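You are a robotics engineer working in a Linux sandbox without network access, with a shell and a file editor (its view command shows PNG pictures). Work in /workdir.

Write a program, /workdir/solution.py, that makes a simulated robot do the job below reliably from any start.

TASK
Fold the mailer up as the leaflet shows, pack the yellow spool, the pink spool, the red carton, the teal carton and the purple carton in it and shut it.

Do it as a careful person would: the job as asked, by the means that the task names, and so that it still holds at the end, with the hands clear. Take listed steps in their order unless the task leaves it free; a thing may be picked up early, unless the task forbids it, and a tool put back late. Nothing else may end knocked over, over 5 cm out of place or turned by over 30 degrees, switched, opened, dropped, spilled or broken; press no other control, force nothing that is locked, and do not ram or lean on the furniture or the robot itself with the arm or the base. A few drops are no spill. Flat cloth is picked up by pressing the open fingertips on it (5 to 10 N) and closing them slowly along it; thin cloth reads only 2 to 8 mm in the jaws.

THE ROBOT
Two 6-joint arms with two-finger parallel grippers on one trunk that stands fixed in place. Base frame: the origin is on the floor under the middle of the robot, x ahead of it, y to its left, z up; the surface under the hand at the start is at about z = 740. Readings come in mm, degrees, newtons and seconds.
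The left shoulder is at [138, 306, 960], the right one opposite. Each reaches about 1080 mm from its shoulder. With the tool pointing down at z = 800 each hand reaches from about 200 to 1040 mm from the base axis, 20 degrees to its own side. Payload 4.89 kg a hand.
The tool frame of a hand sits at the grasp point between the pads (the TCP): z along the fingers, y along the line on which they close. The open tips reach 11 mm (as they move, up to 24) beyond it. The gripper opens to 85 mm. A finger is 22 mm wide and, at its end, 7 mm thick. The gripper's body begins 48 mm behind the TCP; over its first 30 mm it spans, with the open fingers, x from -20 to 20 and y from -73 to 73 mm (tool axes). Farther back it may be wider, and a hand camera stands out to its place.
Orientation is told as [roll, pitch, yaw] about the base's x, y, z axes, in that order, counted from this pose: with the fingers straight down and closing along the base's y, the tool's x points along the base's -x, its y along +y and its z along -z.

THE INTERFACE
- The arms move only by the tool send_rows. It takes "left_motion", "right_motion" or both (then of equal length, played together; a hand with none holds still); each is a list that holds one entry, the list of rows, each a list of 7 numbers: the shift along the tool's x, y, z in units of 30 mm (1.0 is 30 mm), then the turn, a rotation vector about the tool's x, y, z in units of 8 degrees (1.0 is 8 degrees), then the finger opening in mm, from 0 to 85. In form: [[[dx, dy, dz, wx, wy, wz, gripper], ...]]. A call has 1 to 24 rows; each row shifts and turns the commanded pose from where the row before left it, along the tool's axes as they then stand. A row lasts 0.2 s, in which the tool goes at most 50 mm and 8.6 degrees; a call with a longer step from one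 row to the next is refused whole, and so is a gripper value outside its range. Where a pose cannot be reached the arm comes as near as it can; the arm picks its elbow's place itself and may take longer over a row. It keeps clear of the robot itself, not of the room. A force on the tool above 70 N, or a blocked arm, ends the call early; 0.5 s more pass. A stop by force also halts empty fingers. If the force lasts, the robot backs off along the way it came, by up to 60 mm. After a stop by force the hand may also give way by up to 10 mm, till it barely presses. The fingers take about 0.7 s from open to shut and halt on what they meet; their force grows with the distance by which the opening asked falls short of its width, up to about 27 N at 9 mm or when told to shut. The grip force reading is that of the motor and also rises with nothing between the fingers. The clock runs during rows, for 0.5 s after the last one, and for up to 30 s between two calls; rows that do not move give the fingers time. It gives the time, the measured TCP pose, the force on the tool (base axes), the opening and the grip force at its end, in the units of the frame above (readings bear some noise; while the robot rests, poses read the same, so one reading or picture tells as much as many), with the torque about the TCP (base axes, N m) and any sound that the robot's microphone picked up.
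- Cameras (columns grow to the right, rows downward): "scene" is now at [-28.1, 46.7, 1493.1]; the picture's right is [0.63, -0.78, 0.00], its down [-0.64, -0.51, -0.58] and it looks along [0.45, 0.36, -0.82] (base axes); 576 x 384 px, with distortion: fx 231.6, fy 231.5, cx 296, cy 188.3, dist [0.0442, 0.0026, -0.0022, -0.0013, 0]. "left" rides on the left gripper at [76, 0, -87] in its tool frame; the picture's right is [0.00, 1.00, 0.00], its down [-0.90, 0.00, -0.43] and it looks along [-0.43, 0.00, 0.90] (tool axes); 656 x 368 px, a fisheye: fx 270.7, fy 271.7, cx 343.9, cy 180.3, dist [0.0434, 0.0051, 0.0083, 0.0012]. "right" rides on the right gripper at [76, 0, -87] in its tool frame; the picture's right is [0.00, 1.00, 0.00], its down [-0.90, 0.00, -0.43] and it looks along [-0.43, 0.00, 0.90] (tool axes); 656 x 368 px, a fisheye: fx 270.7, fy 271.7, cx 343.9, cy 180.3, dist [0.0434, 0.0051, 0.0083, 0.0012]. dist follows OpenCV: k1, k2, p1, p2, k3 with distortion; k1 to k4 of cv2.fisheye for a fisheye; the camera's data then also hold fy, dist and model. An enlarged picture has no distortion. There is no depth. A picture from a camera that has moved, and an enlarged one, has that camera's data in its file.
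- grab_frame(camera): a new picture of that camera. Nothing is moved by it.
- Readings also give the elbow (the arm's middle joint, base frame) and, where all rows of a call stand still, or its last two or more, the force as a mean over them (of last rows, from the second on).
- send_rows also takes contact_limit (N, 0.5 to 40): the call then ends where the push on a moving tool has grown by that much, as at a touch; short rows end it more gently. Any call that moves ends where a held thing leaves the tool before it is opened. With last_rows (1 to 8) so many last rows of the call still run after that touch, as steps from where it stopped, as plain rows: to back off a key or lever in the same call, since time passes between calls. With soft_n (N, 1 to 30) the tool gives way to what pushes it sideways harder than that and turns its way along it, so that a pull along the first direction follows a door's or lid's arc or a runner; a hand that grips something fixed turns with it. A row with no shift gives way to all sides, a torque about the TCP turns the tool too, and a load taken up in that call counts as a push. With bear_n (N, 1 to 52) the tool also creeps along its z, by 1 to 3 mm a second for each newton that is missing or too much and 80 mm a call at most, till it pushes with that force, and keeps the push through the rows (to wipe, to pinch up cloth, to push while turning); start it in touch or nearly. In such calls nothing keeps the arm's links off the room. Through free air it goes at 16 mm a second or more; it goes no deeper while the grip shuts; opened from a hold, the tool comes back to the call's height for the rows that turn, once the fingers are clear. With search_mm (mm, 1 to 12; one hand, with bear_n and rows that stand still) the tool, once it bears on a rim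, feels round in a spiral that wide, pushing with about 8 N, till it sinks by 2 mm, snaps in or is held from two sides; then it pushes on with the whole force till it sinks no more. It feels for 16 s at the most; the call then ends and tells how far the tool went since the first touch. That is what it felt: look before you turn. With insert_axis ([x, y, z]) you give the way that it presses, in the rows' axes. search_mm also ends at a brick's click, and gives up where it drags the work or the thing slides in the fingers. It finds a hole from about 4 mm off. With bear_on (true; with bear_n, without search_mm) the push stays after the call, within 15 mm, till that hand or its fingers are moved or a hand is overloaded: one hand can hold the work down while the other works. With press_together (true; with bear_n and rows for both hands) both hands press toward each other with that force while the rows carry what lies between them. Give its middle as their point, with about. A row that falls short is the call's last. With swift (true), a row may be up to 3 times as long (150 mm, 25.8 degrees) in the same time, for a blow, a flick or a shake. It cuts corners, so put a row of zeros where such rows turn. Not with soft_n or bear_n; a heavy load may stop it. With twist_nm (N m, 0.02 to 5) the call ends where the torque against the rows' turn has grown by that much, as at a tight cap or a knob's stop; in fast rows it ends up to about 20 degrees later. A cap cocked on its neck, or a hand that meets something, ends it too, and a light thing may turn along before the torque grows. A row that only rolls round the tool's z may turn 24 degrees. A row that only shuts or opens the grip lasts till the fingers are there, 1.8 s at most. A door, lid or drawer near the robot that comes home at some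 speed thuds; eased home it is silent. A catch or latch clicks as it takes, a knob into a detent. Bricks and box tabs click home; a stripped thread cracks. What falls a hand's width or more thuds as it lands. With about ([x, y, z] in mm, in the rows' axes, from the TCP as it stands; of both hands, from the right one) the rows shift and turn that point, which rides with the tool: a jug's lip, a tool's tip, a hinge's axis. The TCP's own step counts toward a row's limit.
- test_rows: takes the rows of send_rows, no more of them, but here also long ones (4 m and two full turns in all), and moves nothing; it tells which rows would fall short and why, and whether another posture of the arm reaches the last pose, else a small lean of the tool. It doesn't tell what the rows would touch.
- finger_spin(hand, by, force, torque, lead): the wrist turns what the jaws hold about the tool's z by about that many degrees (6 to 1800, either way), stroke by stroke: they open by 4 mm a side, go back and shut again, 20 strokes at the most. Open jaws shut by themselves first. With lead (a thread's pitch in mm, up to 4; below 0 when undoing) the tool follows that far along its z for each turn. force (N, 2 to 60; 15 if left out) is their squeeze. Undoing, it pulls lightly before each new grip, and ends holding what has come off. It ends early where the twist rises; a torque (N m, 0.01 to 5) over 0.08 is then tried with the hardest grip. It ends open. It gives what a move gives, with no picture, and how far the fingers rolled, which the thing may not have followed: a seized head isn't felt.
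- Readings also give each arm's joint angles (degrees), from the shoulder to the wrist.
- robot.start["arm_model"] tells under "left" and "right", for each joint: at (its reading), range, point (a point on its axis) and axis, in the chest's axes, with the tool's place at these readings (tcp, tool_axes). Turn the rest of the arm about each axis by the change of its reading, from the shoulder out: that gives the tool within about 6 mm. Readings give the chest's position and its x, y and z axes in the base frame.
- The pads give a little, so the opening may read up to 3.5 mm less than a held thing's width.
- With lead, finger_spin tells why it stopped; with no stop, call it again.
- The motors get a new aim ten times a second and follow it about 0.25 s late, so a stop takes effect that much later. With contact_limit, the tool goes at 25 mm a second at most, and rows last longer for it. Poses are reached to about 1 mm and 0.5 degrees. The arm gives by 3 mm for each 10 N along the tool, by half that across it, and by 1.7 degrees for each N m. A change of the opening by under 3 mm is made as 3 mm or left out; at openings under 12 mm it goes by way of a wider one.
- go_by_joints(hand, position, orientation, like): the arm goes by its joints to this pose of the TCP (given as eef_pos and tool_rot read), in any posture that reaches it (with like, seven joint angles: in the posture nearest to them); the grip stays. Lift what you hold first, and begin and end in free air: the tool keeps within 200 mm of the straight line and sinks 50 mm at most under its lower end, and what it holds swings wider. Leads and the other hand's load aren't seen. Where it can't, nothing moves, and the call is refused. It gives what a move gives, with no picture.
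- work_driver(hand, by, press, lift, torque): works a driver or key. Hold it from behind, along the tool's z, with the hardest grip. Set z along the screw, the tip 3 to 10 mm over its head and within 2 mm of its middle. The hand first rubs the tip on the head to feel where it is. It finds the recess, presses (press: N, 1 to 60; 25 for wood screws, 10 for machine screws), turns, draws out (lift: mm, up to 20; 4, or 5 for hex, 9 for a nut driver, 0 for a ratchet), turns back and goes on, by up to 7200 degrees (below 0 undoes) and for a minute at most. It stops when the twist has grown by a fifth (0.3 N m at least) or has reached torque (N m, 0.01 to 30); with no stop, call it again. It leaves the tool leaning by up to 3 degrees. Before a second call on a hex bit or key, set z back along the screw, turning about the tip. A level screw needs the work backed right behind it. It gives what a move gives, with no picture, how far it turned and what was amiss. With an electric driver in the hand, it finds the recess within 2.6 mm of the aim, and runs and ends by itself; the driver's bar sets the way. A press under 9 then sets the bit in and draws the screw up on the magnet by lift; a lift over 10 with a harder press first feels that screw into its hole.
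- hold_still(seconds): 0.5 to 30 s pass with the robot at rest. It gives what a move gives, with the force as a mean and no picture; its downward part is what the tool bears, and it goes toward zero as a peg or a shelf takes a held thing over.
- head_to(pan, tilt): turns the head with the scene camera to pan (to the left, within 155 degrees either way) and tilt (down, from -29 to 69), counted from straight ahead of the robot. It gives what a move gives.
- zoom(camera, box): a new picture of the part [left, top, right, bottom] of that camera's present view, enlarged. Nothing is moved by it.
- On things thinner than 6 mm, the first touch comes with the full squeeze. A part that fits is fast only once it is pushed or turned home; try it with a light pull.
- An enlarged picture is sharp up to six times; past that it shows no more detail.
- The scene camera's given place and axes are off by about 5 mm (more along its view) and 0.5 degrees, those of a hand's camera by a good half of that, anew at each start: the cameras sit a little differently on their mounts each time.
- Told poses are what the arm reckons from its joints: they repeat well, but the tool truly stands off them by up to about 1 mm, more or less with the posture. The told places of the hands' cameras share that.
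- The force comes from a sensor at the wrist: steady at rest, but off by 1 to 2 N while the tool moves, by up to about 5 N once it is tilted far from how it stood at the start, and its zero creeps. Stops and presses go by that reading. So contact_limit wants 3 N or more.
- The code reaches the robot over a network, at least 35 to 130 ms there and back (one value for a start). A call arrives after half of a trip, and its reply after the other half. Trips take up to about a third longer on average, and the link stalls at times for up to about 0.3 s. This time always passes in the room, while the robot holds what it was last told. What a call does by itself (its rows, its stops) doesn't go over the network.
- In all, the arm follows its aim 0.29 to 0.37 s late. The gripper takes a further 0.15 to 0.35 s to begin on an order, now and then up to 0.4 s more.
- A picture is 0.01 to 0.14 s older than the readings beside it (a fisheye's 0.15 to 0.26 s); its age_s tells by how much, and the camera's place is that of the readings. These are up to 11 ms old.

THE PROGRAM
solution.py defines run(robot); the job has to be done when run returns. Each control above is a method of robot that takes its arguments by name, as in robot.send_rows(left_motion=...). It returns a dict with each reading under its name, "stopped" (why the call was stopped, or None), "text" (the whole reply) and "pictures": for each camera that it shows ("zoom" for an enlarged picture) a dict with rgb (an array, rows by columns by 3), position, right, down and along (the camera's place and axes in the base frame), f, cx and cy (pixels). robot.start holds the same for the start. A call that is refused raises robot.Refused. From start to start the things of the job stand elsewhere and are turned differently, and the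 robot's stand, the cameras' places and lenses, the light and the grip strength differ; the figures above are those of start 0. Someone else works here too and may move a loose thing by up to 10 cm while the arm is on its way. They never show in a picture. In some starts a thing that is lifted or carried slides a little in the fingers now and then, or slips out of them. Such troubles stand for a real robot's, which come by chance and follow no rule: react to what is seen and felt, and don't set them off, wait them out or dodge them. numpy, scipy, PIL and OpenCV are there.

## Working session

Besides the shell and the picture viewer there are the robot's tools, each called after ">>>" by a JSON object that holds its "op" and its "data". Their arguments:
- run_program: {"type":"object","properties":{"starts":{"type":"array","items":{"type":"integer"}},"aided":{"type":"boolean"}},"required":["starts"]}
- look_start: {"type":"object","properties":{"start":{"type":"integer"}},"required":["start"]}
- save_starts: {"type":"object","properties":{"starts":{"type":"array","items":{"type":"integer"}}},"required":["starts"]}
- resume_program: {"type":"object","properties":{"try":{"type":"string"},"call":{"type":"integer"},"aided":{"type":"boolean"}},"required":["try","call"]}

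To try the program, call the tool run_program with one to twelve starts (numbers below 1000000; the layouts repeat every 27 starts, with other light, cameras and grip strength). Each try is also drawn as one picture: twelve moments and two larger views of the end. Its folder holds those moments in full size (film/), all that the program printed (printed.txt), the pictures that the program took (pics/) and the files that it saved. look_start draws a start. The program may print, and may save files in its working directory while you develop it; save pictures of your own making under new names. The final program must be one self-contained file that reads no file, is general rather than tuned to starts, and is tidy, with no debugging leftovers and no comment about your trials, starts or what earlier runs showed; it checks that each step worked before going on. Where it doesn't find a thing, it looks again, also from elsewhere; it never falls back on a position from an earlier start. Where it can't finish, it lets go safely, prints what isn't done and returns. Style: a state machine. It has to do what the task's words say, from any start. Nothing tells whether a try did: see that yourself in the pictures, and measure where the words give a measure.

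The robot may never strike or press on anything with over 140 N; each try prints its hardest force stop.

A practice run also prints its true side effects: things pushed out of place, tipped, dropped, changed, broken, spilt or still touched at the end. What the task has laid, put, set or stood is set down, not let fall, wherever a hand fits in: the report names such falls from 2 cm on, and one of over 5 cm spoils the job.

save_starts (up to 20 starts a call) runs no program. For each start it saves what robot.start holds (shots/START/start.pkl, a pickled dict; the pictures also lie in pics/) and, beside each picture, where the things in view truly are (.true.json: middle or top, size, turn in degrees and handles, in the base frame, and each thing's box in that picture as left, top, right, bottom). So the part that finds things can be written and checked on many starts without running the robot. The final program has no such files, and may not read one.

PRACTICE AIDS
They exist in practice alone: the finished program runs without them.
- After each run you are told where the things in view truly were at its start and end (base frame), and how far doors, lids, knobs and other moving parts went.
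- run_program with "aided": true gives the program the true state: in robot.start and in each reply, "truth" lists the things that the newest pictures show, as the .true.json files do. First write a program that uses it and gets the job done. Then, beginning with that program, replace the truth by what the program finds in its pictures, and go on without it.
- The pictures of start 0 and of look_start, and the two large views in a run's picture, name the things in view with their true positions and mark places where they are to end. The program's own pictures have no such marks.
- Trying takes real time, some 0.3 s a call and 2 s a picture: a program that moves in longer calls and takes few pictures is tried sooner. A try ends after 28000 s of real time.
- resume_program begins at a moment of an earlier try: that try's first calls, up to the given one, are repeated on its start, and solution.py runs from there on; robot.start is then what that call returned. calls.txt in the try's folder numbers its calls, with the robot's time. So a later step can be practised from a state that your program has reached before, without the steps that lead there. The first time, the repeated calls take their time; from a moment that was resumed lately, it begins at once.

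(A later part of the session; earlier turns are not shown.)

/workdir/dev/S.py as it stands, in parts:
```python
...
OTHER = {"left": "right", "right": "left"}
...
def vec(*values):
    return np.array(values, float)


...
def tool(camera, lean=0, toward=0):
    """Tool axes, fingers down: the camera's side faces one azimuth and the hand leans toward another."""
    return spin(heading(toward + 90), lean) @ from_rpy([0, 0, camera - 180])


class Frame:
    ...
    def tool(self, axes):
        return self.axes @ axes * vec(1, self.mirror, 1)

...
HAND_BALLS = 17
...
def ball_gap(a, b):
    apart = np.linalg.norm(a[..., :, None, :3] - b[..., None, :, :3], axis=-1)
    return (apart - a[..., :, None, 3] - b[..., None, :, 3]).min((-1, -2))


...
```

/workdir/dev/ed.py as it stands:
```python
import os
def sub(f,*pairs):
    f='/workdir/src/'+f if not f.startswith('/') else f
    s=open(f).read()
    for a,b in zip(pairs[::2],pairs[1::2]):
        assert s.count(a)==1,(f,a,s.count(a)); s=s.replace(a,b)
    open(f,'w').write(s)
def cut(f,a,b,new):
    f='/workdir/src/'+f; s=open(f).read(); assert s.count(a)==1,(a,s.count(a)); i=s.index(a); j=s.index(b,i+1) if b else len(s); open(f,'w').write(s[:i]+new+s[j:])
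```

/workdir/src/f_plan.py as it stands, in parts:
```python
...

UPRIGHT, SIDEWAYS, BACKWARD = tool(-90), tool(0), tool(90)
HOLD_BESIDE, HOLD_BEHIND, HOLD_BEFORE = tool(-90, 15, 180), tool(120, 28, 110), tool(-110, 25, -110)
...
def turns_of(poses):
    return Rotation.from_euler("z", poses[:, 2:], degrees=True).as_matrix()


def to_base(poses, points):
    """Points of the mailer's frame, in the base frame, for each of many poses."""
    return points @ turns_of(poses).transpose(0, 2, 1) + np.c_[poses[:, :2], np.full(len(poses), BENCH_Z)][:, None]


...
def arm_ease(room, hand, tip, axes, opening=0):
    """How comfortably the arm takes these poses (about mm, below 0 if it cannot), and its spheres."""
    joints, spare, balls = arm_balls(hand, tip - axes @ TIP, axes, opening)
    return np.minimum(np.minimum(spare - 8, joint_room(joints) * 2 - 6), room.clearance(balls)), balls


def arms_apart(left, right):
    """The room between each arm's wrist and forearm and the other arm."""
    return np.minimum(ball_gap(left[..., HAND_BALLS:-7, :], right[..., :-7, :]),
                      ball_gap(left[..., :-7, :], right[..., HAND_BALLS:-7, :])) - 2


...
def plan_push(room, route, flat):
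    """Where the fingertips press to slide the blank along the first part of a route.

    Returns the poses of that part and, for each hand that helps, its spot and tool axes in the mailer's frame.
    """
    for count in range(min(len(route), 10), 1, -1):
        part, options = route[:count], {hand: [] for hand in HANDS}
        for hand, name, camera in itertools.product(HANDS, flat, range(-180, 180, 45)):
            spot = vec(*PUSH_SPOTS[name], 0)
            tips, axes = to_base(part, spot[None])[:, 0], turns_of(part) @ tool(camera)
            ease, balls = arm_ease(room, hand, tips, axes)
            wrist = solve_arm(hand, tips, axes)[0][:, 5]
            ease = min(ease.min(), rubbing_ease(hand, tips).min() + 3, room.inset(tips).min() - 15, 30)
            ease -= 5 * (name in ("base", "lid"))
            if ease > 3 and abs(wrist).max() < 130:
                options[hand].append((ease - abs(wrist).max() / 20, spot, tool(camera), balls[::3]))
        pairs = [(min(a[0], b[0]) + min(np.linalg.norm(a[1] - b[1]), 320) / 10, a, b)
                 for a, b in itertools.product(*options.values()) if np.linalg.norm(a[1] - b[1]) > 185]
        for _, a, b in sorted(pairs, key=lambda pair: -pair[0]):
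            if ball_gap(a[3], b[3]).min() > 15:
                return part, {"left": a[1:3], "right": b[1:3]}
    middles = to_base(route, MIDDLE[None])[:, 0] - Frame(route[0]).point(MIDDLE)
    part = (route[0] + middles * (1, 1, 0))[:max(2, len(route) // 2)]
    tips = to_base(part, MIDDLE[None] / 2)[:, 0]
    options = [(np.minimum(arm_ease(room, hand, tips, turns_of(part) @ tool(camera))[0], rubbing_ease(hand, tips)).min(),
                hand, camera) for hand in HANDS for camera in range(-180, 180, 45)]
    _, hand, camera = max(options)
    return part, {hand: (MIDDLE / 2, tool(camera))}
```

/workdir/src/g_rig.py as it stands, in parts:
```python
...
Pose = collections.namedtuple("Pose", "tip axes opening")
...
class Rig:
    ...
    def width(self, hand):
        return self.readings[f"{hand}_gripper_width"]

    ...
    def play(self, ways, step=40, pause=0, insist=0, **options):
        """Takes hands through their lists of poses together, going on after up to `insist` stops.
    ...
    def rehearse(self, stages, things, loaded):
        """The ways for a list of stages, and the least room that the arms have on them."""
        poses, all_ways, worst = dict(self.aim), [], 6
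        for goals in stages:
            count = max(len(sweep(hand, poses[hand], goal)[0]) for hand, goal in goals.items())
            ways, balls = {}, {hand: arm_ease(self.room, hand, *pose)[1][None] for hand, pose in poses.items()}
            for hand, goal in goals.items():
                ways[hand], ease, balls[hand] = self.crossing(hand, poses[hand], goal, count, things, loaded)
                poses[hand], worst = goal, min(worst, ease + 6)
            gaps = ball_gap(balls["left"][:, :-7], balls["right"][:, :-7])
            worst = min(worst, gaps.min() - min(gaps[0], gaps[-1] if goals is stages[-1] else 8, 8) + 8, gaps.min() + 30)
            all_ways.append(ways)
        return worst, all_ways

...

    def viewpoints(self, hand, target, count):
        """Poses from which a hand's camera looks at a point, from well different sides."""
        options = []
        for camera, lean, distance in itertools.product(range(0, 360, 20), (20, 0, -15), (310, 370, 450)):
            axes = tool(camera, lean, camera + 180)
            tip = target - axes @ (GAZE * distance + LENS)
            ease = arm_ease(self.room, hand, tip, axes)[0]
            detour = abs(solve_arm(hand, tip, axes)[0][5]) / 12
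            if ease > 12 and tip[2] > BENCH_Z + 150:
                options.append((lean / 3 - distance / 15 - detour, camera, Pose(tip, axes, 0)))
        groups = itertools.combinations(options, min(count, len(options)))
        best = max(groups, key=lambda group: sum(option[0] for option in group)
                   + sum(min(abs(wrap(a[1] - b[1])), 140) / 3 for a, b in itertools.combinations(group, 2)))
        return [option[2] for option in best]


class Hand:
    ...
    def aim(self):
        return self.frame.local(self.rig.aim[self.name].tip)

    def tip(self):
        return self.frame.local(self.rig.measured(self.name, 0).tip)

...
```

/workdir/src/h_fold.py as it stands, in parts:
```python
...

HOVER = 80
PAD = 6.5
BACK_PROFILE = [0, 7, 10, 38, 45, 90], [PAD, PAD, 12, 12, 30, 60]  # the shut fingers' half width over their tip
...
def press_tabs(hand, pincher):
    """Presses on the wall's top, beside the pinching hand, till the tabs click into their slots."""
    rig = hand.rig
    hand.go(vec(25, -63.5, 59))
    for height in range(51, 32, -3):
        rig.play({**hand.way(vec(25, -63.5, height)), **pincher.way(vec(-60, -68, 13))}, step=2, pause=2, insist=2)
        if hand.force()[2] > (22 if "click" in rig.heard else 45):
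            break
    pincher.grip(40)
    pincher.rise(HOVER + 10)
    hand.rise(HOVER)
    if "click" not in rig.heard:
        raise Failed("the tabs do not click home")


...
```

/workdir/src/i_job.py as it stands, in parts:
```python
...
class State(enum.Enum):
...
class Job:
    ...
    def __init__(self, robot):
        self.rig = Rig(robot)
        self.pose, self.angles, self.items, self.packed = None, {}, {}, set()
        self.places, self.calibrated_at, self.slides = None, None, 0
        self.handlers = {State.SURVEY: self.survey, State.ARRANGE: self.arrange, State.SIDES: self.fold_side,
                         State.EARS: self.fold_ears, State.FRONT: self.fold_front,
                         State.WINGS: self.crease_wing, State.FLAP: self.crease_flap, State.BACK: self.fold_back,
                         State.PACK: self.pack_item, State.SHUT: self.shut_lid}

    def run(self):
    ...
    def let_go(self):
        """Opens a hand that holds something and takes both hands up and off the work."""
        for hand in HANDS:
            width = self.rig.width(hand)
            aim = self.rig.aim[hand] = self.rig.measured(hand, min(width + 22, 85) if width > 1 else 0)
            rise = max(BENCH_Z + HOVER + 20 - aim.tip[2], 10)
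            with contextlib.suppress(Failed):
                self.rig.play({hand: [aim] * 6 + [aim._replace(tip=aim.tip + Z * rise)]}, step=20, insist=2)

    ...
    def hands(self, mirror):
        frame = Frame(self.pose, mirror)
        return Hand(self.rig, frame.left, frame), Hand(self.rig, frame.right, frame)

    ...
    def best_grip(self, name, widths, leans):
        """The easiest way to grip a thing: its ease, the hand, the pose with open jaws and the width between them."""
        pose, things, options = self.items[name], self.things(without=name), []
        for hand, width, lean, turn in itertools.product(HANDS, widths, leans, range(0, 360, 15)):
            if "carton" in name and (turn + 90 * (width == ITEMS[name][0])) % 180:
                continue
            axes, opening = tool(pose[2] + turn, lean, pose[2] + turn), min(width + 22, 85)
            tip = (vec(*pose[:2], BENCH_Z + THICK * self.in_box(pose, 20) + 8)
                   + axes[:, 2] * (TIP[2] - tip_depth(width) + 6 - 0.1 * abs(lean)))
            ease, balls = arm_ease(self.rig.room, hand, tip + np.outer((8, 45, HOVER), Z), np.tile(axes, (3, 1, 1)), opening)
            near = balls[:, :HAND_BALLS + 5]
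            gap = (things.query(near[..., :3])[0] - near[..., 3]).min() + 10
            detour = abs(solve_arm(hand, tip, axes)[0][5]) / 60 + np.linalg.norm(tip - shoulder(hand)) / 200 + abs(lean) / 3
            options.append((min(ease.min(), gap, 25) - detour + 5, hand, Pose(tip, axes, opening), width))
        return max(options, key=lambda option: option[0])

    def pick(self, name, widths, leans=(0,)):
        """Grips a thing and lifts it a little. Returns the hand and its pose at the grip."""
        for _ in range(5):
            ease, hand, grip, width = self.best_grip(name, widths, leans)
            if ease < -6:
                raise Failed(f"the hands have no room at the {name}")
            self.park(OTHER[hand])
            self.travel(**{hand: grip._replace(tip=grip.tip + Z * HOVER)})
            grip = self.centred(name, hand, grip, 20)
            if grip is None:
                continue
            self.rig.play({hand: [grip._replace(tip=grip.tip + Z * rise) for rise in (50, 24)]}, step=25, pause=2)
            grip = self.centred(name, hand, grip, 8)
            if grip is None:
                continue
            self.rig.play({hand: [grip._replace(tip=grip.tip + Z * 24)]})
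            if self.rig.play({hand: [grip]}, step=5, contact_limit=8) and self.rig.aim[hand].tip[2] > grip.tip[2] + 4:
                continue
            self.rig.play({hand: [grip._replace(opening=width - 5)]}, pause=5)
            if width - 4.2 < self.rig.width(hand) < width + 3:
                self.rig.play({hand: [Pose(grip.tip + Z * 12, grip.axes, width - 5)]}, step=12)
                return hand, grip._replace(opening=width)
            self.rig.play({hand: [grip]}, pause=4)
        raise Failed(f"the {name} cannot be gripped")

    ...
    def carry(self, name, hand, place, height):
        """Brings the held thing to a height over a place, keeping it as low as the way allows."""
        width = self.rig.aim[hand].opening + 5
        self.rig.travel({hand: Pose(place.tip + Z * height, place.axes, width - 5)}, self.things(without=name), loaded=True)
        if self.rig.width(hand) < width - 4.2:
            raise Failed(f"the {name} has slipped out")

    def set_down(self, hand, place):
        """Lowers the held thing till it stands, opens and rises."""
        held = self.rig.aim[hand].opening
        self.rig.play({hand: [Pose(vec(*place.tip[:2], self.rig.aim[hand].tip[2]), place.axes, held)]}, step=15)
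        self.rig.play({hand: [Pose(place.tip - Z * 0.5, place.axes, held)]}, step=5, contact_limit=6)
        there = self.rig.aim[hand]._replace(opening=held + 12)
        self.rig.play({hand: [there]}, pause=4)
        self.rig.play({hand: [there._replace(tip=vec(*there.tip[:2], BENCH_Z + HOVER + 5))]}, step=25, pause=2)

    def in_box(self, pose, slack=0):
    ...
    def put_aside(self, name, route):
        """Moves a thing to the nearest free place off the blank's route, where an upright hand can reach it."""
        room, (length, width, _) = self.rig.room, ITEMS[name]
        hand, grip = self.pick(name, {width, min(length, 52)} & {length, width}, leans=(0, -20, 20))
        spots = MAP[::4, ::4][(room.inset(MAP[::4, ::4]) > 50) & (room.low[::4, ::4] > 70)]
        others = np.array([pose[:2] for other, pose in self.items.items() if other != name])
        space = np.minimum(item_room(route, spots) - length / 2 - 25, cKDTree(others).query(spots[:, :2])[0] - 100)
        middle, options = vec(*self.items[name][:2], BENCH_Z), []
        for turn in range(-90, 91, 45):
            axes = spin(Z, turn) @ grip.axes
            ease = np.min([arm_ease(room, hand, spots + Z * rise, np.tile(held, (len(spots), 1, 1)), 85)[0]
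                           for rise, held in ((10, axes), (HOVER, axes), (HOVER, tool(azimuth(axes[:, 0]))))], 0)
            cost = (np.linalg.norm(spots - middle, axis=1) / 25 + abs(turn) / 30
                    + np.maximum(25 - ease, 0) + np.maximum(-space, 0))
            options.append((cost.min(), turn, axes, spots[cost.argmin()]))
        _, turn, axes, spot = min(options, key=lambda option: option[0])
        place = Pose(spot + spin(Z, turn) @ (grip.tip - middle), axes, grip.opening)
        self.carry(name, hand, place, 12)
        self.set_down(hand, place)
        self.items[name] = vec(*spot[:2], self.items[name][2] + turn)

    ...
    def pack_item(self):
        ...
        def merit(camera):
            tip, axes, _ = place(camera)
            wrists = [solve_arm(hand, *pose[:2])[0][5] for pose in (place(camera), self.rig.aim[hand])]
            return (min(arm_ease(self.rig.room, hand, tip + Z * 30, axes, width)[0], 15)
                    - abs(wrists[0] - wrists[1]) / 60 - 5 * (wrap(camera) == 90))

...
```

```bash
cd /workdir && cat dev/log.py dev/x1.py dev/mock.py dev/util.py; ls runs | tail -20
```

```text
# ---- dev logging
import time as _time
np.set_printoptions(suppress=True,precision=1,linewidth=220)
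_T={}; _F=open('log.txt','w'); _J=[None]; _N=[0]
def _log(*a): print(*a,file=_F,flush=True)
def _ab(n): return ''.join(w[0] for w in n.split()[1:]) if n!='mailer lid' else 'lid'
def _truth(L):
    fresh=[t for t in L.get('truth',[])]
    for t in fresh: _T[t['name']]=t
    return ' '.join(f"{_ab(t['name'])}={t['now']:.0f}" for t in sorted(fresh,key=lambda t:t['name']) if 'now' in t and t['name'].startswith('mailer') and abs(t['now'])>1.5)
_call=Rig.call
def _c(self,control,**a):
    L=_call(self,control,**a); _N[0]+=1; s=_truth(L); J=_J[0]
    if control=='send_rows' and J.pose is not None:
        f=Frame(J.pose); o=[]
        for h in HANDS:
            if h+'_motion' in a:
                ax=from_rpy(L[h+'_tool_rot']); o.append(f"{h[0]}{f.local(L[h+'_eef_pos']+ax@TIP)} F{(L[h+'_ft_force']-self.unloaded[h])@f.axes} w{L[h+'_gripper_width']}")
        ex=[l[:70]+l[70:][-70:]*('reach' in l) for l in L['text'].split('\n') if not l.startswith(('time_s','left_','right_','chest','head pan','left joints','right joints','stops so far'))]
        import sys; fr=sys._getframe(1); names=[]
        while fr: 
            if fr.f_code.co_name not in('play','go','_w','run','<module>','travel','grip') and fr.f_globals is globals(): names.append(f'{fr.f_code.co_name}:{fr.f_lineno}')
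            fr=fr.f_back
        _log(' ',_N[0],L['time_s'],names[0] if names else '',*o,'|',s,*ex,L.get('heard') or '')
    return L
Rig.call=_c
def _wrap(name):
    f=getattr(Job,name)
    def _w(self,*a,**k):
        _J[0]=self
        if name not in('locate','travel'): _log('##',name,*[x for x in a if isinstance(x,str)],'call',_N[0],'t',self.rig.readings['time_s'],'cpu',round(_time.process_time()))
        try: r=f(self,*a,**k)
        except Failed as e: _log('!! FAILED',name,e); raise
        m=_T.get('mailer')
        if name in('locate','calibrate'):
            _log('  @',name,self.pose,'err',m and np.array([*(self.pose[:2]-m['centre'][:2]),wrap(self.pose[2]-m['yaw'])]),'tilt',m and m['tilt'],'share',_S[0],'|',' '.join(f"{_ab(n)}={t['now']:.0f}" for n,t in sorted(_T.items()) if 'now' in t and n.startswith('mailer') and abs(t['now'])>1.5))
        if name=='calibrate': _log('   errors',*self.rig.errors.values())
        if name in('survey','pick','put_aside','pack_item'):
            _log('   items',*[f"{n.split()[0]}{p}"+(f"e{p[:2]-_T[n]['centre'][:2]}" if n in _T else '') for n,p in self.items.items() if name=='survey' or any(n is x or (isinstance(x,str) and n==x) for x in a) or (name=='pack_item' and n in self.packed)])
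        if name=='survey':
            import pickle; pickle.dump((self.rig.room.__dict__|{'bench':self.rig.room.bench.__dict__},self.pose,self.items),open('room.pkl','wb'))
        return r
    setattr(Job,name,_w)
for _n in('survey','arrange','fold_side','fold_ears','fold_front','crease_wing','crease_flap','fold_back','pack_item','shut_lid','locate','calibrate','pick','put_aside','slide','search_item'): _wrap(_n)
_S=[0]; _fit=fit_mailer
def fit_mailer(*a,**k):
    r=_fit(*a,**k); _S[0]=round(r[2],2); return r
def run(robot):
    J=Job(robot); _J[0]=J; t=robot.start['time_s']; _N[0]=0
    m=[q for q in robot.start['truth'] if q['name']=='mailer']; 
    poses={1:((489.8,13.4,-111.4),1),2:((488.2,151.3,-89.5),1),3:((593.6,-113.4,-97.2),-1),4:((491.5,143.5,-87.3),1)}
    pose,mirror=poses[1 if t<290 else 3 if robot.start['left_eef_pos'][1]<50 and robot.start['right_eef_pos'][0]>520 else 2 if t<370 else 4]
    J.pose=vec(*pose); holder,worker=J.hands(mirror); J.rig.tare('left'); J.rig.tare('right')
    try:
        hold(holder, (10, 20), HOLD_BEHIND, 38, -Y); roll_front(worker); pinch_front(holder, worker); press_tabs(worker, holder); J.rig.wait(3); worker.go(worker.aim())
    except Failed as e: print(e)
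import sys,pickle,time,numpy as np,S
from S import *
from util import survey
np.set_printoptions(suppress=True,precision=0,linewidth=200)
def callers():
    f=sys._getframe(2); o=[]
    while f: o.append(f.f_code.co_name); f=f.f_back
    return o
class Mock:
    class Refused(Exception): pass
    def __init__(s,k):
        s.start=pickle.load(open(f'/workdir/shots/{k}/start.pkl','rb')); s.L=dict(s.start); s.t=0; s.n=0; s.notes={}
        s.P={h:(vec(*s.L[h+'_eef_pos']),from_rpy(s.L[h+'_tool_rot']),85) for h in HANDS}; s.q={}
    def note(s,kind,v):
        c=[x for x in callers() if x not in('play','go','call','send_rows','run','<module>','grip','rise')][:3]; k=kind+':'+'<'.join(c); s.notes[k]=min(s.notes.get(k,99),round(float(v)))
    def send_rows(s,**a):
        s.n+=1; N=len([v for k,v in a.items() if 'motion' in k][0][0]); assert 1<=N<=24; s.t+=N*.2+.6
        for i in range(N):
            B={}
            for h in HANDS:
                p,R,g=s.P[h]
                if h+'_motion' in a:
                    r=vec(*a[h+'_motion'][0][i]); assert np.linalg.norm(r[:3])*30<=50 and np.linalg.norm(r[3:6])*8<=8.6 and 0<=r[6]<=85,r
                    p,R,g=s.P[h]=(p+R@r[:3]*30,R@spin(r[3:6],8),r[6])
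                q,sp,B[h]=arm_balls(h,p,R,g)
                if sp<4: s.note('reach',sp)
                if joint_room(q)<2: s.note('joint',joint_room(q))
                if h in s.q and abs(q-s.q[h]).max()>60: s.note('jump',0)
                s.q[h]=q
                c=s.job.rig.room.clearance(B[h])
                if c<-2: s.note('room',c)
            g=ball_gap(B['left'][:-7],B['right'][:-7])
            if g<-12: s.note('gap',g)
        L=dict(s.L); c=callers()
        for h in HANDS:
            p,R,g=s.P[h]; L[h+'_eef_pos']=list(p); L[h+'_tool_rot']=list(Rotation.from_matrix(R@np.diag([-1,1,-1.])).as_euler('xyz',degrees=True)); L[h+'_gripper_width']=10 if 'pinch_front' in c else g+3
        L.update(stopped=None,text='',heard='click'); s.L=L; return L
    def hold_still(s,seconds): s.t+=seconds; return s.L
def force(self):
    f=sys._getframe(1); n=f.f_code.co_name
    return f.f_locals['out']*15 if n=='lift_edge' else Z*(5 if n=='close_lid' else 20)
Hand.force=force
Job.locate=lambda s:[None]; Rig.look=lambda s,c:None; S.likeliest=lambda v,p,sh:sh[0]; S.fit_mailer=lambda v,p,a,**k:(p,a,1)
S.fit_item=lambda v,n,near,floor=0:(vec(*near[:2],near[2]%180),1)
def sv(s):
    s.rig.room,s.pose,s.items=survey(s.k); s.rig.find_parking(s.pose); s.calibrate(); s.places=work_places(s.rig.room); return State.ARRANGE
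Job.survey=sv
for k in map(int,sys.argv[1:]) if sys.argv[1:] else range(27):
    m=Mock(k); t=time.process_time(); j=m.job=Job(m); j.k=k; j.run(); print(k,'sim',round(m.t),'calls',m.n,'cpu',round(time.process_time()-t),'loops',j.slides,j.pose,m.notes,flush=True)
import json,pickle,numpy as np,cv2
def loadpic(f):
    c=json.load(open(f[:-4]+'.json')); c['rgb']=cv2.imread(f)[:,:,::-1].copy(); return c
FAR={f'{h}_{k}':v for h,s in(('left',1),('right',-1)) for k,v in(('eef_pos',[0,s*1000,900]),('tool_rot',[0,0,0]),('gripper_width',0))}
def handview(f,h,err,g=0):
    import S
    c=loadpic(f); A=np.array([c['right'],c['down'],c['along']])
    k=np.array([[0,1,0],[-.9027,0,-.4304],[-.4304,0,.9027]]); R=A.T@k
    u,_,vt=np.linalg.svd(R); R=u@vt
    rd=dict(FAR); rd[h+'_eef_pos']=np.array(c['position'])-R@[76,0,-87]; rd[h+'_tool_rot']=S.Rotation.from_matrix(R@np.diag([-1,1,-1.])).as_euler('xyz',degrees=True); rd[h+'_gripper_width']=g
    return S.View(c,h,R,rd,err)
def startviews(k):
    import S
    s=pickle.load(open(f'/workdir/shots/{k}/start.pkl','rb')); err={c:np.zeros(6) for c in('scene','left','right')}
    sc=s['pictures']['scene']; out={'scene':S.View(sc,'scene',np.array([sc[a] for a in('right','down','along')]).T,s,err)}
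    for h in S.HANDS: out[h]=S.View(s['pictures'][h],h,S.from_rpy(s[h+'_tool_rot']),s,err)
    return out,s
def survey(k):
    import S,os
    from lay import layout
    f=f'/workdir/dev/cache/{k}.pkl'
    if os.path.exists(f): return pickle.load(open(f,'rb'))
    vs,s=startviews(k); v=vs['scene']; T=layout(k); m=T['mailer']; p=S.vec(*m['centre'][:2],m['yaw'])
    v.balance(S.MAP); p0=S.search_mailer(v,{},(600,0),range(-180,180,5))[0]; v.errors['scene'][:3]=v.mount.T@[*(p-p0)[:2],0]
    for w in vs.values(): w.balance(S.Frame(p).point(S.grid(range(-260,260,10),range(-170,330,10))))
    room=S.Room(*S.find_bench(v,p)); items={n:S.vec(*T[n]['centre'][:2],T[n]['yaw']) for n in S.ITEMS}
    room.learn(list(vs.values()),S.outlines(p,{})+[S.footprint(*i) for i in items.items()])
    room.learn([],[S.vec(*q[:2],0)+np.array([S.heading(a)*130 for a in range(0,360,20)]) for q in items.values() if q[0]<600])
    os.makedirs('/workdir/dev/cache',exist_ok=True); pickle.dump((room,p,items),open(f,'wb')); return room,p,items
044_start34
044_start41
044_start7
045_start41
045_start7
046_start0
046_start1
046_start14
046_start22
047_start0
047_start1
047_start14
047_start22
048_start14
049_start0
049_start1
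049_start14
049_start22
050_start14
051_start22
```

```bash
cd /workdir && dev/lg 050 14 0 999 230; echo; dev/lg 051 22 0 999 230; ls runs/049_start14 runs/050_start14
```

```text
 1 257.6 hold:1135 l[10.8 20.2 12.4] F[-0.5 0.2 0.4] w0.0 | lbe=94 ls=80 rbe=95 rfe=81 rs=83 
 2 260.3 hold:1136 l[10.6 20.5 7.7] F[-1.5 -0.5 28.5] w0.0 | lbe=94 ls=80 rbe=95 rfe=81 rs=83 
 3 263.1 lift_edge:1155 r[25.4 -182.8 0.] F[1.9 -1. 5.1] w0.0 | lbe=94 ls=80 rbe=95 rfe=81 rs=83 
 4 265.0 lift_edge:1159 r[24.8 -177.3 0.1] F[2.6 -6. 5.2] w0.0 | lbe=94 ls=80 rbe=95 rfe=81 rs=83 
 5 266.3 lift_edge:1159 r[24.7 -176.4 -0.1] F[0.4 -10.3 5.1] w0.0 | lbe=94 ls=80 rbe=95 rfe=81 rs=83 
 6 267.4 lift_edge:1159 r[24.8 -176. -0.1] F[1.4 -12.8 5.6] w0.0 | lbe=94 ls=80 rbe=95 rfe=81 rs=83 
 7 270.3 lift_edge:1165 r[25.8 -158.4 34.6] F[3.1 -14.9 9.3] w0.0 | iw=31 lbe=94 ls=80 rbe=95 rfe=81 rs=83 wt=16 
 8 271.2 lift_edge:1167 r[25.5 -164.1 31.9] F[1. -4.1 0.5] w0.0 | iw=25 lbe=94 ls=80 rbe=95 rfe=81 rs=83 wt=12 
 9 273.2 roll_front:1215 r[25. -185.6 1.1] F[0.2 0.5 -0.3] w0.0 | iw=12 lbe=94 ls=80 rbe=95 rfe=81 rs=83 wt=3 
 10 277.5 roll_front:1216 r[24.8 -58.3 80.5] F[-1.1 -1.8 3.2] w0.0 | fw=79 iw=40 lbe=94 ls=80 rbe=95 rfe=88 rs=82 wt=18 
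 11 280.0 roll_front:1219 r[24. -39.9 54.3] F[-0.3 0.5 6.5] w0.0 | fw=91 iw=80 lbe=94 ls=80 rbe=95 rfe=92 rs=82 wt=22 
 12 283.4 pinch_front:1226 l[-60. -60.5 74.8] F[-0.2 0.7 -0.1] w40.0 | fw=91 iw=82 lbe=94 lfe=93 ls=81 rbe=95 rfe=92 rs=82 wt=21 
 13 285.5 pinch_front:1228 l[-59.4 -58.8 46.] F[2.7 2.4 9.6] w41.2 | fw=90 iw=95 lbe=94 lfe=91 ls=81 rbe=95 rfe=91 rs=82 wt=19 
 14 288.7 pinch_front:1229 l[-59.6 -57.4 33.4] F[1.6 -3.7 46.3] w31.9 | fw=91 iw=110 lbe=94 lfe=91 ls=85 rbe=95 rfe=91 rs=85 wt=32 
 15 291.1 pinch_front:1230 r[24.2 -64.2 68.8] F[0.1 -0.2 -0.9] w0.0 | fw=89 iw=116 lbe=94 lfe=90 ls=87 rbe=95 rfe=90 rs=87 wt=36 stopped in row 2 (left hand): the held thing left the tool; the comman 
 16 292.2 pinch_front:1230 r[25. -63.2 67.7] F[-0.1 -0.3 -0.1] w0.0 | fw=89 iw=116 lbe=94 lfe=90 ls=87 rbe=95 rfe=90 rs=87 wt=36 
 17 293.5 pinch_front:1231 l[-59.9 -66.5 19.2] F[-0.1 0.4 -1.] w15.9 | fw=90 iw=124 lbe=94 lfe=90 ls=87 rbe=94 rfe=90 rs=87 wt=43 
 18 295.2 pinch_front:1232 l[-60. -67.2 19.3] F[-0.2 0.3 -0.4] w9.6 | fw=91 iw=122 lbe=94 lfe=90 ls=88 rbe=94 rfe=90 rs=88 wt=56 
 19 296.1 press_tabs:1242 r[24.9 -63.4 58.7] F[-0. -0.5 -0.2] w0.0 | fw=91 iw=121 lbe=94 lfe=90 ls=88 rbe=94 rfe=90 rs=88 wt=58 
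 20 298.1 press_tabs:1244 l[-60.1 -67.1 19.2] F[-0. -1.3 7.6] w9.3 r[24.8 -62.4 55.4] F[1.2 0.8 9.9] w0.0 | fw=90 iw=120 lbe=94 lfe=90 ls=88 rbe=94 rfe=90 rs=88 wt=59 
 21 299.6 press_tabs:1244 l[-60.1 -67. 19.2] F[-0.4 -0.9 7.] w9.3 r[24.7 -62.2 55.] F[2. -0.2 15.] w0.0 | fw=90 iw=120 lbe=94 lfe=90 ls=88 rbe=94 rfe=90 rs=88 wt=60 
 22 301.1 press_tabs:1244 l[-60.1 -67. 19.1] F[-0.7 -0.6 7.] w9.3 r[24.6 -62.2 54.6] F[3.5 -1. 22.7] w0.0 | fw=90 iw=119 lbe=94 lfe=90 ls=88 rbe=94 rfe=90 rs=88 wt=61 
 23 302.6 press_tabs:1244 l[-60.1 -67. 18.9] F[-1. -0.4 5.9] w9.3 r[24.6 -62.1 54.2] F[4.5 -1.9 29.3] w0.0 | fw=90 iw=117 lbe=94 lfe=90 ls=88 rbe=94 rfe=90 rs=88 wt=63 
 24 304.1 press_tabs:1244 l[-60.3 -67.2 17.9] F[-1.1 0.5 3.3] w9.3 r[24.6 -61.8 53.5] F[3.9 -0.3 34.3] w0.0 | fw=90 iw=110 lbe=94 lfe=90 ls=88 rbe=94 rfe=90 rs=88 wt=70 
 25 305.6 press_tabs:1244 l[-60.4 -67.2 16.8] F[-2.1 2.3 1.] w9.6 r[24.4 -61.5 52.3] F[4.5 -0.6 40.1] w0.0 | fw=90 iw=101 lbe=94 lfe=90 ls=89 rbe=94 rfe=90 rs=89 wt=80 heard: click, click click, click
 26 307.8 press_tabs:1247 l[-59.9 -67.8 15.9] F[0. 0. -0.2] w40.3 | fw=89 iw=88 lbe=94 lfe=90 ls=89 rbe=94 rfe=90 rs=89 wt=91 
 27 309.1 rise:1102 l[-60.2 -67.6 92.8] F[-0.5 0.5 -0.7] w40.3 | fw=89 iw=88 lbe=94 lfe=90 ls=89 rbe=94 rfe=90 rs=89 wt=91 
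 28 310.2 rise:1102 r[25.4 -63.5 79.8] F[-0. -0.2 -0.7] w0.0 | fw=89 iw=88 lbe=94 lfe=90 ls=89 rbe=94 rfe=90 rs=89 wt=91 
 30 314.8 r[25.3 -63.5 79.5] F[-0.1 -0.4 -0.6] w0.0 | fw=89 iw=88 lbe=94 lfe=90 ls=89 rbe=94 rfe=90 rs=89 wt=91 

 1 395.4 hold:1135 l[10.2 19.8 12.5] F[-0.4 0.6 0.3] w0.0 | lbe=94 ls=83 rbe=95 rfe=84 rs=81 
 2 398.1 hold:1136 l[10.1 19.8 7.2] F[-2.6 0.1 30.6] w0.0 | lbe=94 ls=83 rbe=95 rfe=84 rs=81 
 3 400.9 lift_edge:1155 r[24.3 -182.8 0.5] F[0.1 -0.6 5.] w0.0 | lbe=94 ls=83 rbe=95 rfe=84 rs=81 
 4 402.7 lift_edge:1159 r[24.2 -177.9 0.7] F[1. -10.9 6.4] w0.0 | lbe=94 ls=83 rbe=95 rfe=84 rs=81 
 5 403.9 lift_edge:1159 r[24.1 -177.6 0.7] F[1.4 -12.6 6.6] w0.0 | lbe=94 ls=83 rbe=95 rfe=84 rs=81 
 6 406.9 lift_edge:1165 r[24.8 -158.5 37.3] F[3.2 -15.4 10.6] w0.0 | iw=34 lbe=94 ls=83 rbe=95 rfe=84 rs=81 wt=17 
 7 407.9 lift_edge:1167 r[24.8 -164.9 34.3] F[-0.2 -5.2 1.3] w0.0 | iw=28 lbe=94 ls=83 rbe=95 rfe=84 rs=81 wt=13 
 8 409.9 roll_front:1215 r[24.7 -185. 1.8] F[-0.2 -0.9 0.6] w0.0 | iw=13 lbe=94 ls=83 rbe=95 rfe=84 rs=81 wt=4 
 9 414.3 roll_front:1216 r[24.7 -57.4 79.7] F[-1.8 -2.2 3.6] w0.0 | fw=89 iw=29 lbe=94 ls=82 rbe=95 rfe=90 rs=81 wt=14 
 10 417.0 roll_front:1219 r[24.6 -39.9 58.] F[2.1 -4.7 17.7] w0.0 | fw=92 iw=50 lbe=94 ls=82 rbe=95 rfe=104 rs=81 wt=40 
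 11 420.4 pinch_front:1226 l[-60.5 -61.3 75.4] F[-1. -0.4 -1.4] w40.0 | fw=92 iw=51 lbe=94 lfe=106 ls=83 rbe=95 rfe=104 rs=82 wt=42 
 12 422.6 pinch_front:1228 l[-59.6 -56.8 49.8] F[3.4 5.2 16.3] w42.2 | fw=92 iw=63 lbe=94 lfe=105 ls=84 rbe=95 rfe=103 rs=83 wt=36 
 13 425.1 pinch_front:1229 l[-60.4 -60.1 20.8] F[-0.6 -0.2 -1.1] w26.9 | fw=89 iw=106 lbe=94 lfe=90 ls=86 rbe=95 rfe=90 rs=86 wt=46 stopped in row 8 (left hand): the held thing left the tool; the comman 
 14 426.5 pinch_front:1229 l[-59.9 -60.8 17.9] F[-1.2 -0. 2.8] w26.2 | fw=89 iw=109 lbe=94 lfe=90 ls=86 rbe=95 rfe=90 rs=86 wt=45 
 15 427.7 pinch_front:1230 r[24.5 -63.5 68.7] F[-0.8 -0.1 0.6] w0.0 | fw=89 iw=109 lbe=94 lfe=90 ls=86 rbe=95 rfe=90 rs=86 wt=45 
 16 429.1 pinch_front:1231 l[-59.7 -67.3 16.7] F[-0.5 -1.2 1.5] w15.4 | fw=90 iw=121 lbe=94 lfe=90 ls=87 rbe=95 rfe=90 rs=87 wt=48 
 17 431.5 pinch_front:1232 l[-59.7 -67.6 16.1] F[-0.7 -0.1 -1.1] w9.3 | fw=91 iw=121 lbe=94 lfe=90 ls=88 rbe=95 rfe=90 rs=88 wt=58 
 18 432.5 press_tabs:1242 r[24.5 -63.4 59.9] F[-0.8 -0.3 0.6] w0.0 | fw=91 iw=121 lbe=94 lfe=90 ls=88 rbe=95 rfe=90 rs=88 wt=58 
 19 434.5 press_tabs:1244 l[-59.8 -67.5 16.] F[-0.5 -0.8 7.1] w9.3 r[24.4 -63.1 56.8] F[0.2 -1.5 11.] w0.0 | fw=90 iw=120 lbe=94 lfe=90 ls=88 rbe=95 rfe=90 rs=88 wt=59 
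 20 436.1 press_tabs:1244 l[-59.8 -67.5 15.9] F[-0.7 -0.4 6.3] w9.3 r[24.4 -63. 56.6] F[1.7 -4.1 18.7] w0.0 | fw=90 iw=120 lbe=94 lfe=90 ls=88 rbe=95 rfe=90 rs=88 wt=60 
 21 437.7 press_tabs:1244 l[-59.8 -67.5 15.9] F[-1. 0. 5.8] w9.3 r[24.4 -63. 56.5] F[2.7 -5.7 25.3] w0.0 | fw=90 iw=119 lbe=94 lfe=90 ls=88 rbe=95 rfe=90 rs=88 wt=60 
 22 439.3 press_tabs:1244 l[-59.8 -67.5 15.8] F[-1. 0.3 5.7] w9.3 r[24.4 -62.9 56.3] F[3.5 -7. 32.] w0.0 | fw=90 iw=118 lbe=94 lfe=90 ls=88 rbe=95 rfe=90 rs=88 wt=61 
 23 440.9 press_tabs:1244 l[-59.8 -67.6 15.4] F[-1.6 1.1 4.2] w9.3 r[24.5 -62.9 56.] F[4.3 -7.7 38.1] w0.0 | fw=90 iw=116 lbe=94 lfe=90 ls=88 rbe=95 rfe=90 rs=88 wt=64 
 24 442.6 press_tabs:1244 l[-59.8 -67.6 15.] F[-1.6 1.5 2.6] w9.3 r[24.4 -62.7 55.6] F[6.5 -6.3 42.6] w0.0 | fw=90 iw=112 lbe=94 lfe=90 ls=88 rbe=95 rfe=90 rs=88 wt=68 
 25 444.2 press_tabs:1244 l[-60. -67.5 14.4] F[-1.7 2.2 1.4] w9.3 r[24. -60.4 53.4] F[4.9 -2. 43.2] w0.0 | fw=90 iw=106 lbe=94 lfe=90 ls=89 rbe=95 rfe=90 rs=89 wt=74 
 26 446.4 press_tabs:1247 l[-59.4 -68.2 13.2] F[-1. -0.2 -0.9] w40.3 | fw=90 iw=87 lbe=94 lfe=90 ls=90 rbe=95 rfe=90 rs=90 wt=94 heard: click, click click, click
 27 448.7 rise:1102 l[-59.4 -68.4 89.9] F[-0.9 -0.3 -1.4] w40.3 | fw=90 iw=86 lbe=94 lfe=90 ls=90 rbe=95 rfe=90 rs=90 wt=94 
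 28 449.9 rise:1102 r[23.5 -60.1 80.2] F[-0.6 -0.5 0.4] w0.0 | fw=89 iw=86 lbe=94 lfe=90 ls=90 rbe=95 rfe=90 rs=90 wt=93 
 30 454.5 r[23.6 -60.1 80.4] F[-1.3 -0.7 0.] w0.0 | fw=89 iw=86 lbe=94 lfe=90 ls=90 rbe=95 rfe=90 rs=90 wt=93 
runs/049_start14:
calls.txt
film
film.png
log.txt
pics
printed.txt
room.pkl
solution.py

runs/050_start14:
calls.txt
film
film.png
log.txt
printed.txt
solution.py
```

```bash
cd /workdir && cat > dev/p1.py <<'EOF'
from ed import *
sub('f_plan.py',
'''    return np.minimum(ball_gap(left[..., HAND_BALLS:-7, :], right[..., :-7, :]),
                      ball_gap(left[..., :-7, :], right[..., HAND_BALLS:-7, :])) - 2''',
'''    return np.minimum(ball_gap(left[..., HAND_BALLS:, :], right), ball_gap(left, right[..., HAND_BALLS:, :])) - 2''',
'''"""The room between each arm's wrist and forearm and the other arm."""''',
'''"""The room between the two arms, leaving aside that between the two hands."""''',
'''            tips, axes = to_base(part, spot[None])[:, 0], turns_of(part) @ tool(camera)
            ease, balls = arm_ease(room, hand, tips, axes)
''','''            tips, axes = to_base(part, spot[None])[:, 0], turns_of(part) @ tool(camera)
            tips, axes = np.r_[tips, tips[[0, -1]] + Z * (HOVER + 20)], np.r_[axes, axes[[0, -1]]]
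            ease, balls = arm_ease(room, hand, tips, axes)
''',
'''tool(camera), balls[::3]))''','''tool(camera), balls))''',
'''UPRIGHT, SIDEWAYS, BACKWARD =''','''HOVER = 80
UPRIGHT, SIDEWAYS, BACKWARD =''')
sub('h_fold.py','HOVER = 80\n','',
'''    pincher.grip(40)
''','''    pincher.grip(13)
    pincher.grip(40)
''')
sub('g_rig.py',
'''ball_gap(balls["left"][:, :-7], balls["right"][:, :-7])''','''ball_gap(balls["left"], balls["right"])''',
'''    def viewpoints(self''','''    def ease_alone(self, hand, tip, axes, opening=0):
        """How comfortably an arm takes these poses while the other one is parked, and its spheres."""
        ease, balls = arm_ease(self.room, hand, tip, axes, opening)
        parked = arm_ease(self.room, OTHER[hand], *self.parked[OTHER[hand]])[1]
        return np.minimum(ease, ball_gap(balls, parked) - 12), balls

    def viewpoints(self''',
'''ease = arm_ease(self.room, hand, tip, axes)[0]
            detour''','''ease = self.ease_alone(hand, tip, axes)[0]
            detour''')
sub('i_job.py',
'''arm_ease(self.rig.room, hand, tip + np.outer''','''self.rig.ease_alone(hand, tip + np.outer''',
'''arm_ease(room, hand, spots + Z * rise''','''self.rig.ease_alone(hand, spots + Z * rise''',
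'''arm_ease(self.rig.room, hand, tip + Z * 30, axes, width)''','''self.rig.ease_alone(hand, tip + Z * 30, axes, width)''',
'''        self.places, self.calibrated_at, self.slides = None, None, 0
''','''        self.places, self.calibrated_at, self.slides, self.held = None, None, 0, None
''',
'''        """Opens a hand that holds something and takes both hands up and off the work."""
''','''        """Puts back a thing that is held, opens the fingers and takes both hands up and off the work."""
        if self.held:
            name, hand, grip = self.held
            with contextlib.suppress(Failed):
                self.carry(name, hand, grip, 12)
            if self.rig.width(hand) > grip.opening - 4.2:
                with contextlib.suppress(Failed):
                    here = self.rig.aim[hand]
                    self.set_down(hand, here._replace(tip=vec(*here.tip[:2], grip.tip[2])))
            self.held = None
''',
'''                self.rig.play({hand: [Pose(grip.tip + Z * 12, grip.axes, width - 5)]}, step=12)
                return hand, grip._replace(opening=width)
''','''                self.held = name, hand, grip._replace(opening=width)
                self.rig.play({hand: [Pose(grip.tip + Z * 12, grip.axes, width - 5)]}, step=12)
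                return self.held[1:]
''',
'''        self.rig.play({hand: [there]}, pause=4)
''','''        self.rig.play({hand: [there]}, pause=4)
        self.held = None
''',
'''        self.handlers = {State.SURVEY: self.survey, State.ARRANGE: self.arrange, State.SIDES: self.fold_side,
                         State.EARS: self.fold_ears, State.FRONT: self.fold_front,
                         State.WINGS: self.crease_wing, State.FLAP: self.crease_flap, State.BACK: self.fold_back,
                         State.PACK: self.pack_item, State.SHUT: self.shut_lid}
''','''        self.handlers = {State.SURVEY: self.survey, State.ARRANGE: self.arrange, State.SIDES: self.fold_side,
                         State.EARS: self.fold_ears, State.FRONT: self.fold_front, State.WINGS: self.crease_wing,
                         State.FLAP: self.crease_flap, State.BACK: self.fold_back, State.PACK: self.pack_item,
                         State.SHUT: self.shut_lid}
''')
EOF
cd dev && python3 p1.py && ./build dev/log.py && (time python3 mock.py 0 1 2 3 4 5 6 > o1 &  python3 mock.py 7 8 9 10 11 12 13 > o2 & python3 mock.py 14 15 16 17 18 19 20 > o3 & python3 mock.py 21 22 23 24 25 26 > o4; wait); cat o1 o2 o3 o4; nproc
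```

```text
1880 solution.py
13:55:15
0 sim 595 calls 256 cpu 24 loops 6 [477. 137. -88.] {}
1 sim 537 calls 238 cpu 20 loops 4 [ 594. -100.  -96.] {}
2 sim 543 calls 239 cpu 19 loops 3 [547.   8. -88.] {}
3 sim 565 calls 252 cpu 21 loops 4 [ 589.  -83. -104.] {}
4 sim 558 calls 245 cpu 19 loops 5 [ 581. -119.  -64.] {}
5 sim 585 calls 256 cpu 22 loops 6 [482. 135. -88.] {}
6 sim 530 calls 231 cpu 16 loops 4 [ 559.  -37. -104.] {}
7 sim 468 calls 208 cpu 11 loops 2 [ 586.   -6. -112.] {'room:hold<raise_panel<crease_wing': -17, 'room:lift_edge<raise_panel<crease_wing': -28, 'room:fold_panel<raise_panel<crease_wing': -28, 'room:raise_panel<crease_wing': -16}
8 sim 585 calls 256 cpu 20 loops 6 [487. 177. -88.] {}
9 sim 545 calls 238 cpu 19 loops 4 [ 597. -104.  -96.] {}
10 sim 536 calls 237 cpu 18 loops 4 [ 580.  -80. -112.] {}
11 sim 537 calls 237 cpu 20 loops 4 [ 601. -107.  -96.] {}
12 sim 565 calls 249 cpu 20 loops 5 [543. 151. -72.] {}
13 sim 562 calls 250 cpu 21 loops 4 [ 590.  -69. -112.] {}
14 sim 500 calls 215 cpu 12 loops 2 [ 484.   14. -112.] {'room:hold<raise_panel<crease_wing': -22, 'room:lift_edge<raise_panel<crease_wing': -24, 'room:fold_panel<raise_panel<crease_wing': -22, 'room:raise_panel<crease_wing': -22}
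15 sim 564 calls 245 cpu 20 loops 5 [579.  21. -56.] {}
16 sim 531 calls 231 cpu 15 loops 4 [599.  66. -80.] {}
17 sim 540 calls 237 cpu 18 loops 4 [ 563.  -18. -112.] {}
18 sim 546 calls 239 cpu 19 loops 4 [517. 208. -80.] {}
19 sim 616 calls 264 cpu 21 loops 7 [476. 135. 272.] {}
20 sim 519 calls 226 cpu 16 loops 3 [593.  63. -78.] {}
21 sim 534 calls 238 cpu 19 loops 3 [ 614.  -39. -112.] {}
Trouble trying to make room to work: there is no place with room to work.
Trouble trying to make room to work: there is no place with room to work.
Trouble trying to make room to work: there is no place with room to work.
Trouble trying to make room to work: there is no place with room to work.
Trouble trying to make room to work: there is no place with room to work.
Not done: fold up the sides, fold in the ears, roll over the front wall and lock its tabs, crease the wings, crease the flap, fold up the back wall, pack the things, shut the lid.
22 sim 458 calls 295 cpu 81 loops 30 [635. 385.  61.] {}
23 sim 624 calls 278 cpu 27 loops 7 [ 633. -142.  -48.] {}
24 sim 577 calls 254 cpu 21 loops 4 [ 598.  -50. -104.] {}
25 sim 582 calls 257 cpu 18 loops 6 [470. 111. -96.] {}
26 sim 570 calls 250 cpu 16 loops 6 [ 566. -114.  256.] {}
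2
real	4m30.502s
user	2m11.069s
sys	0m9.278s
```

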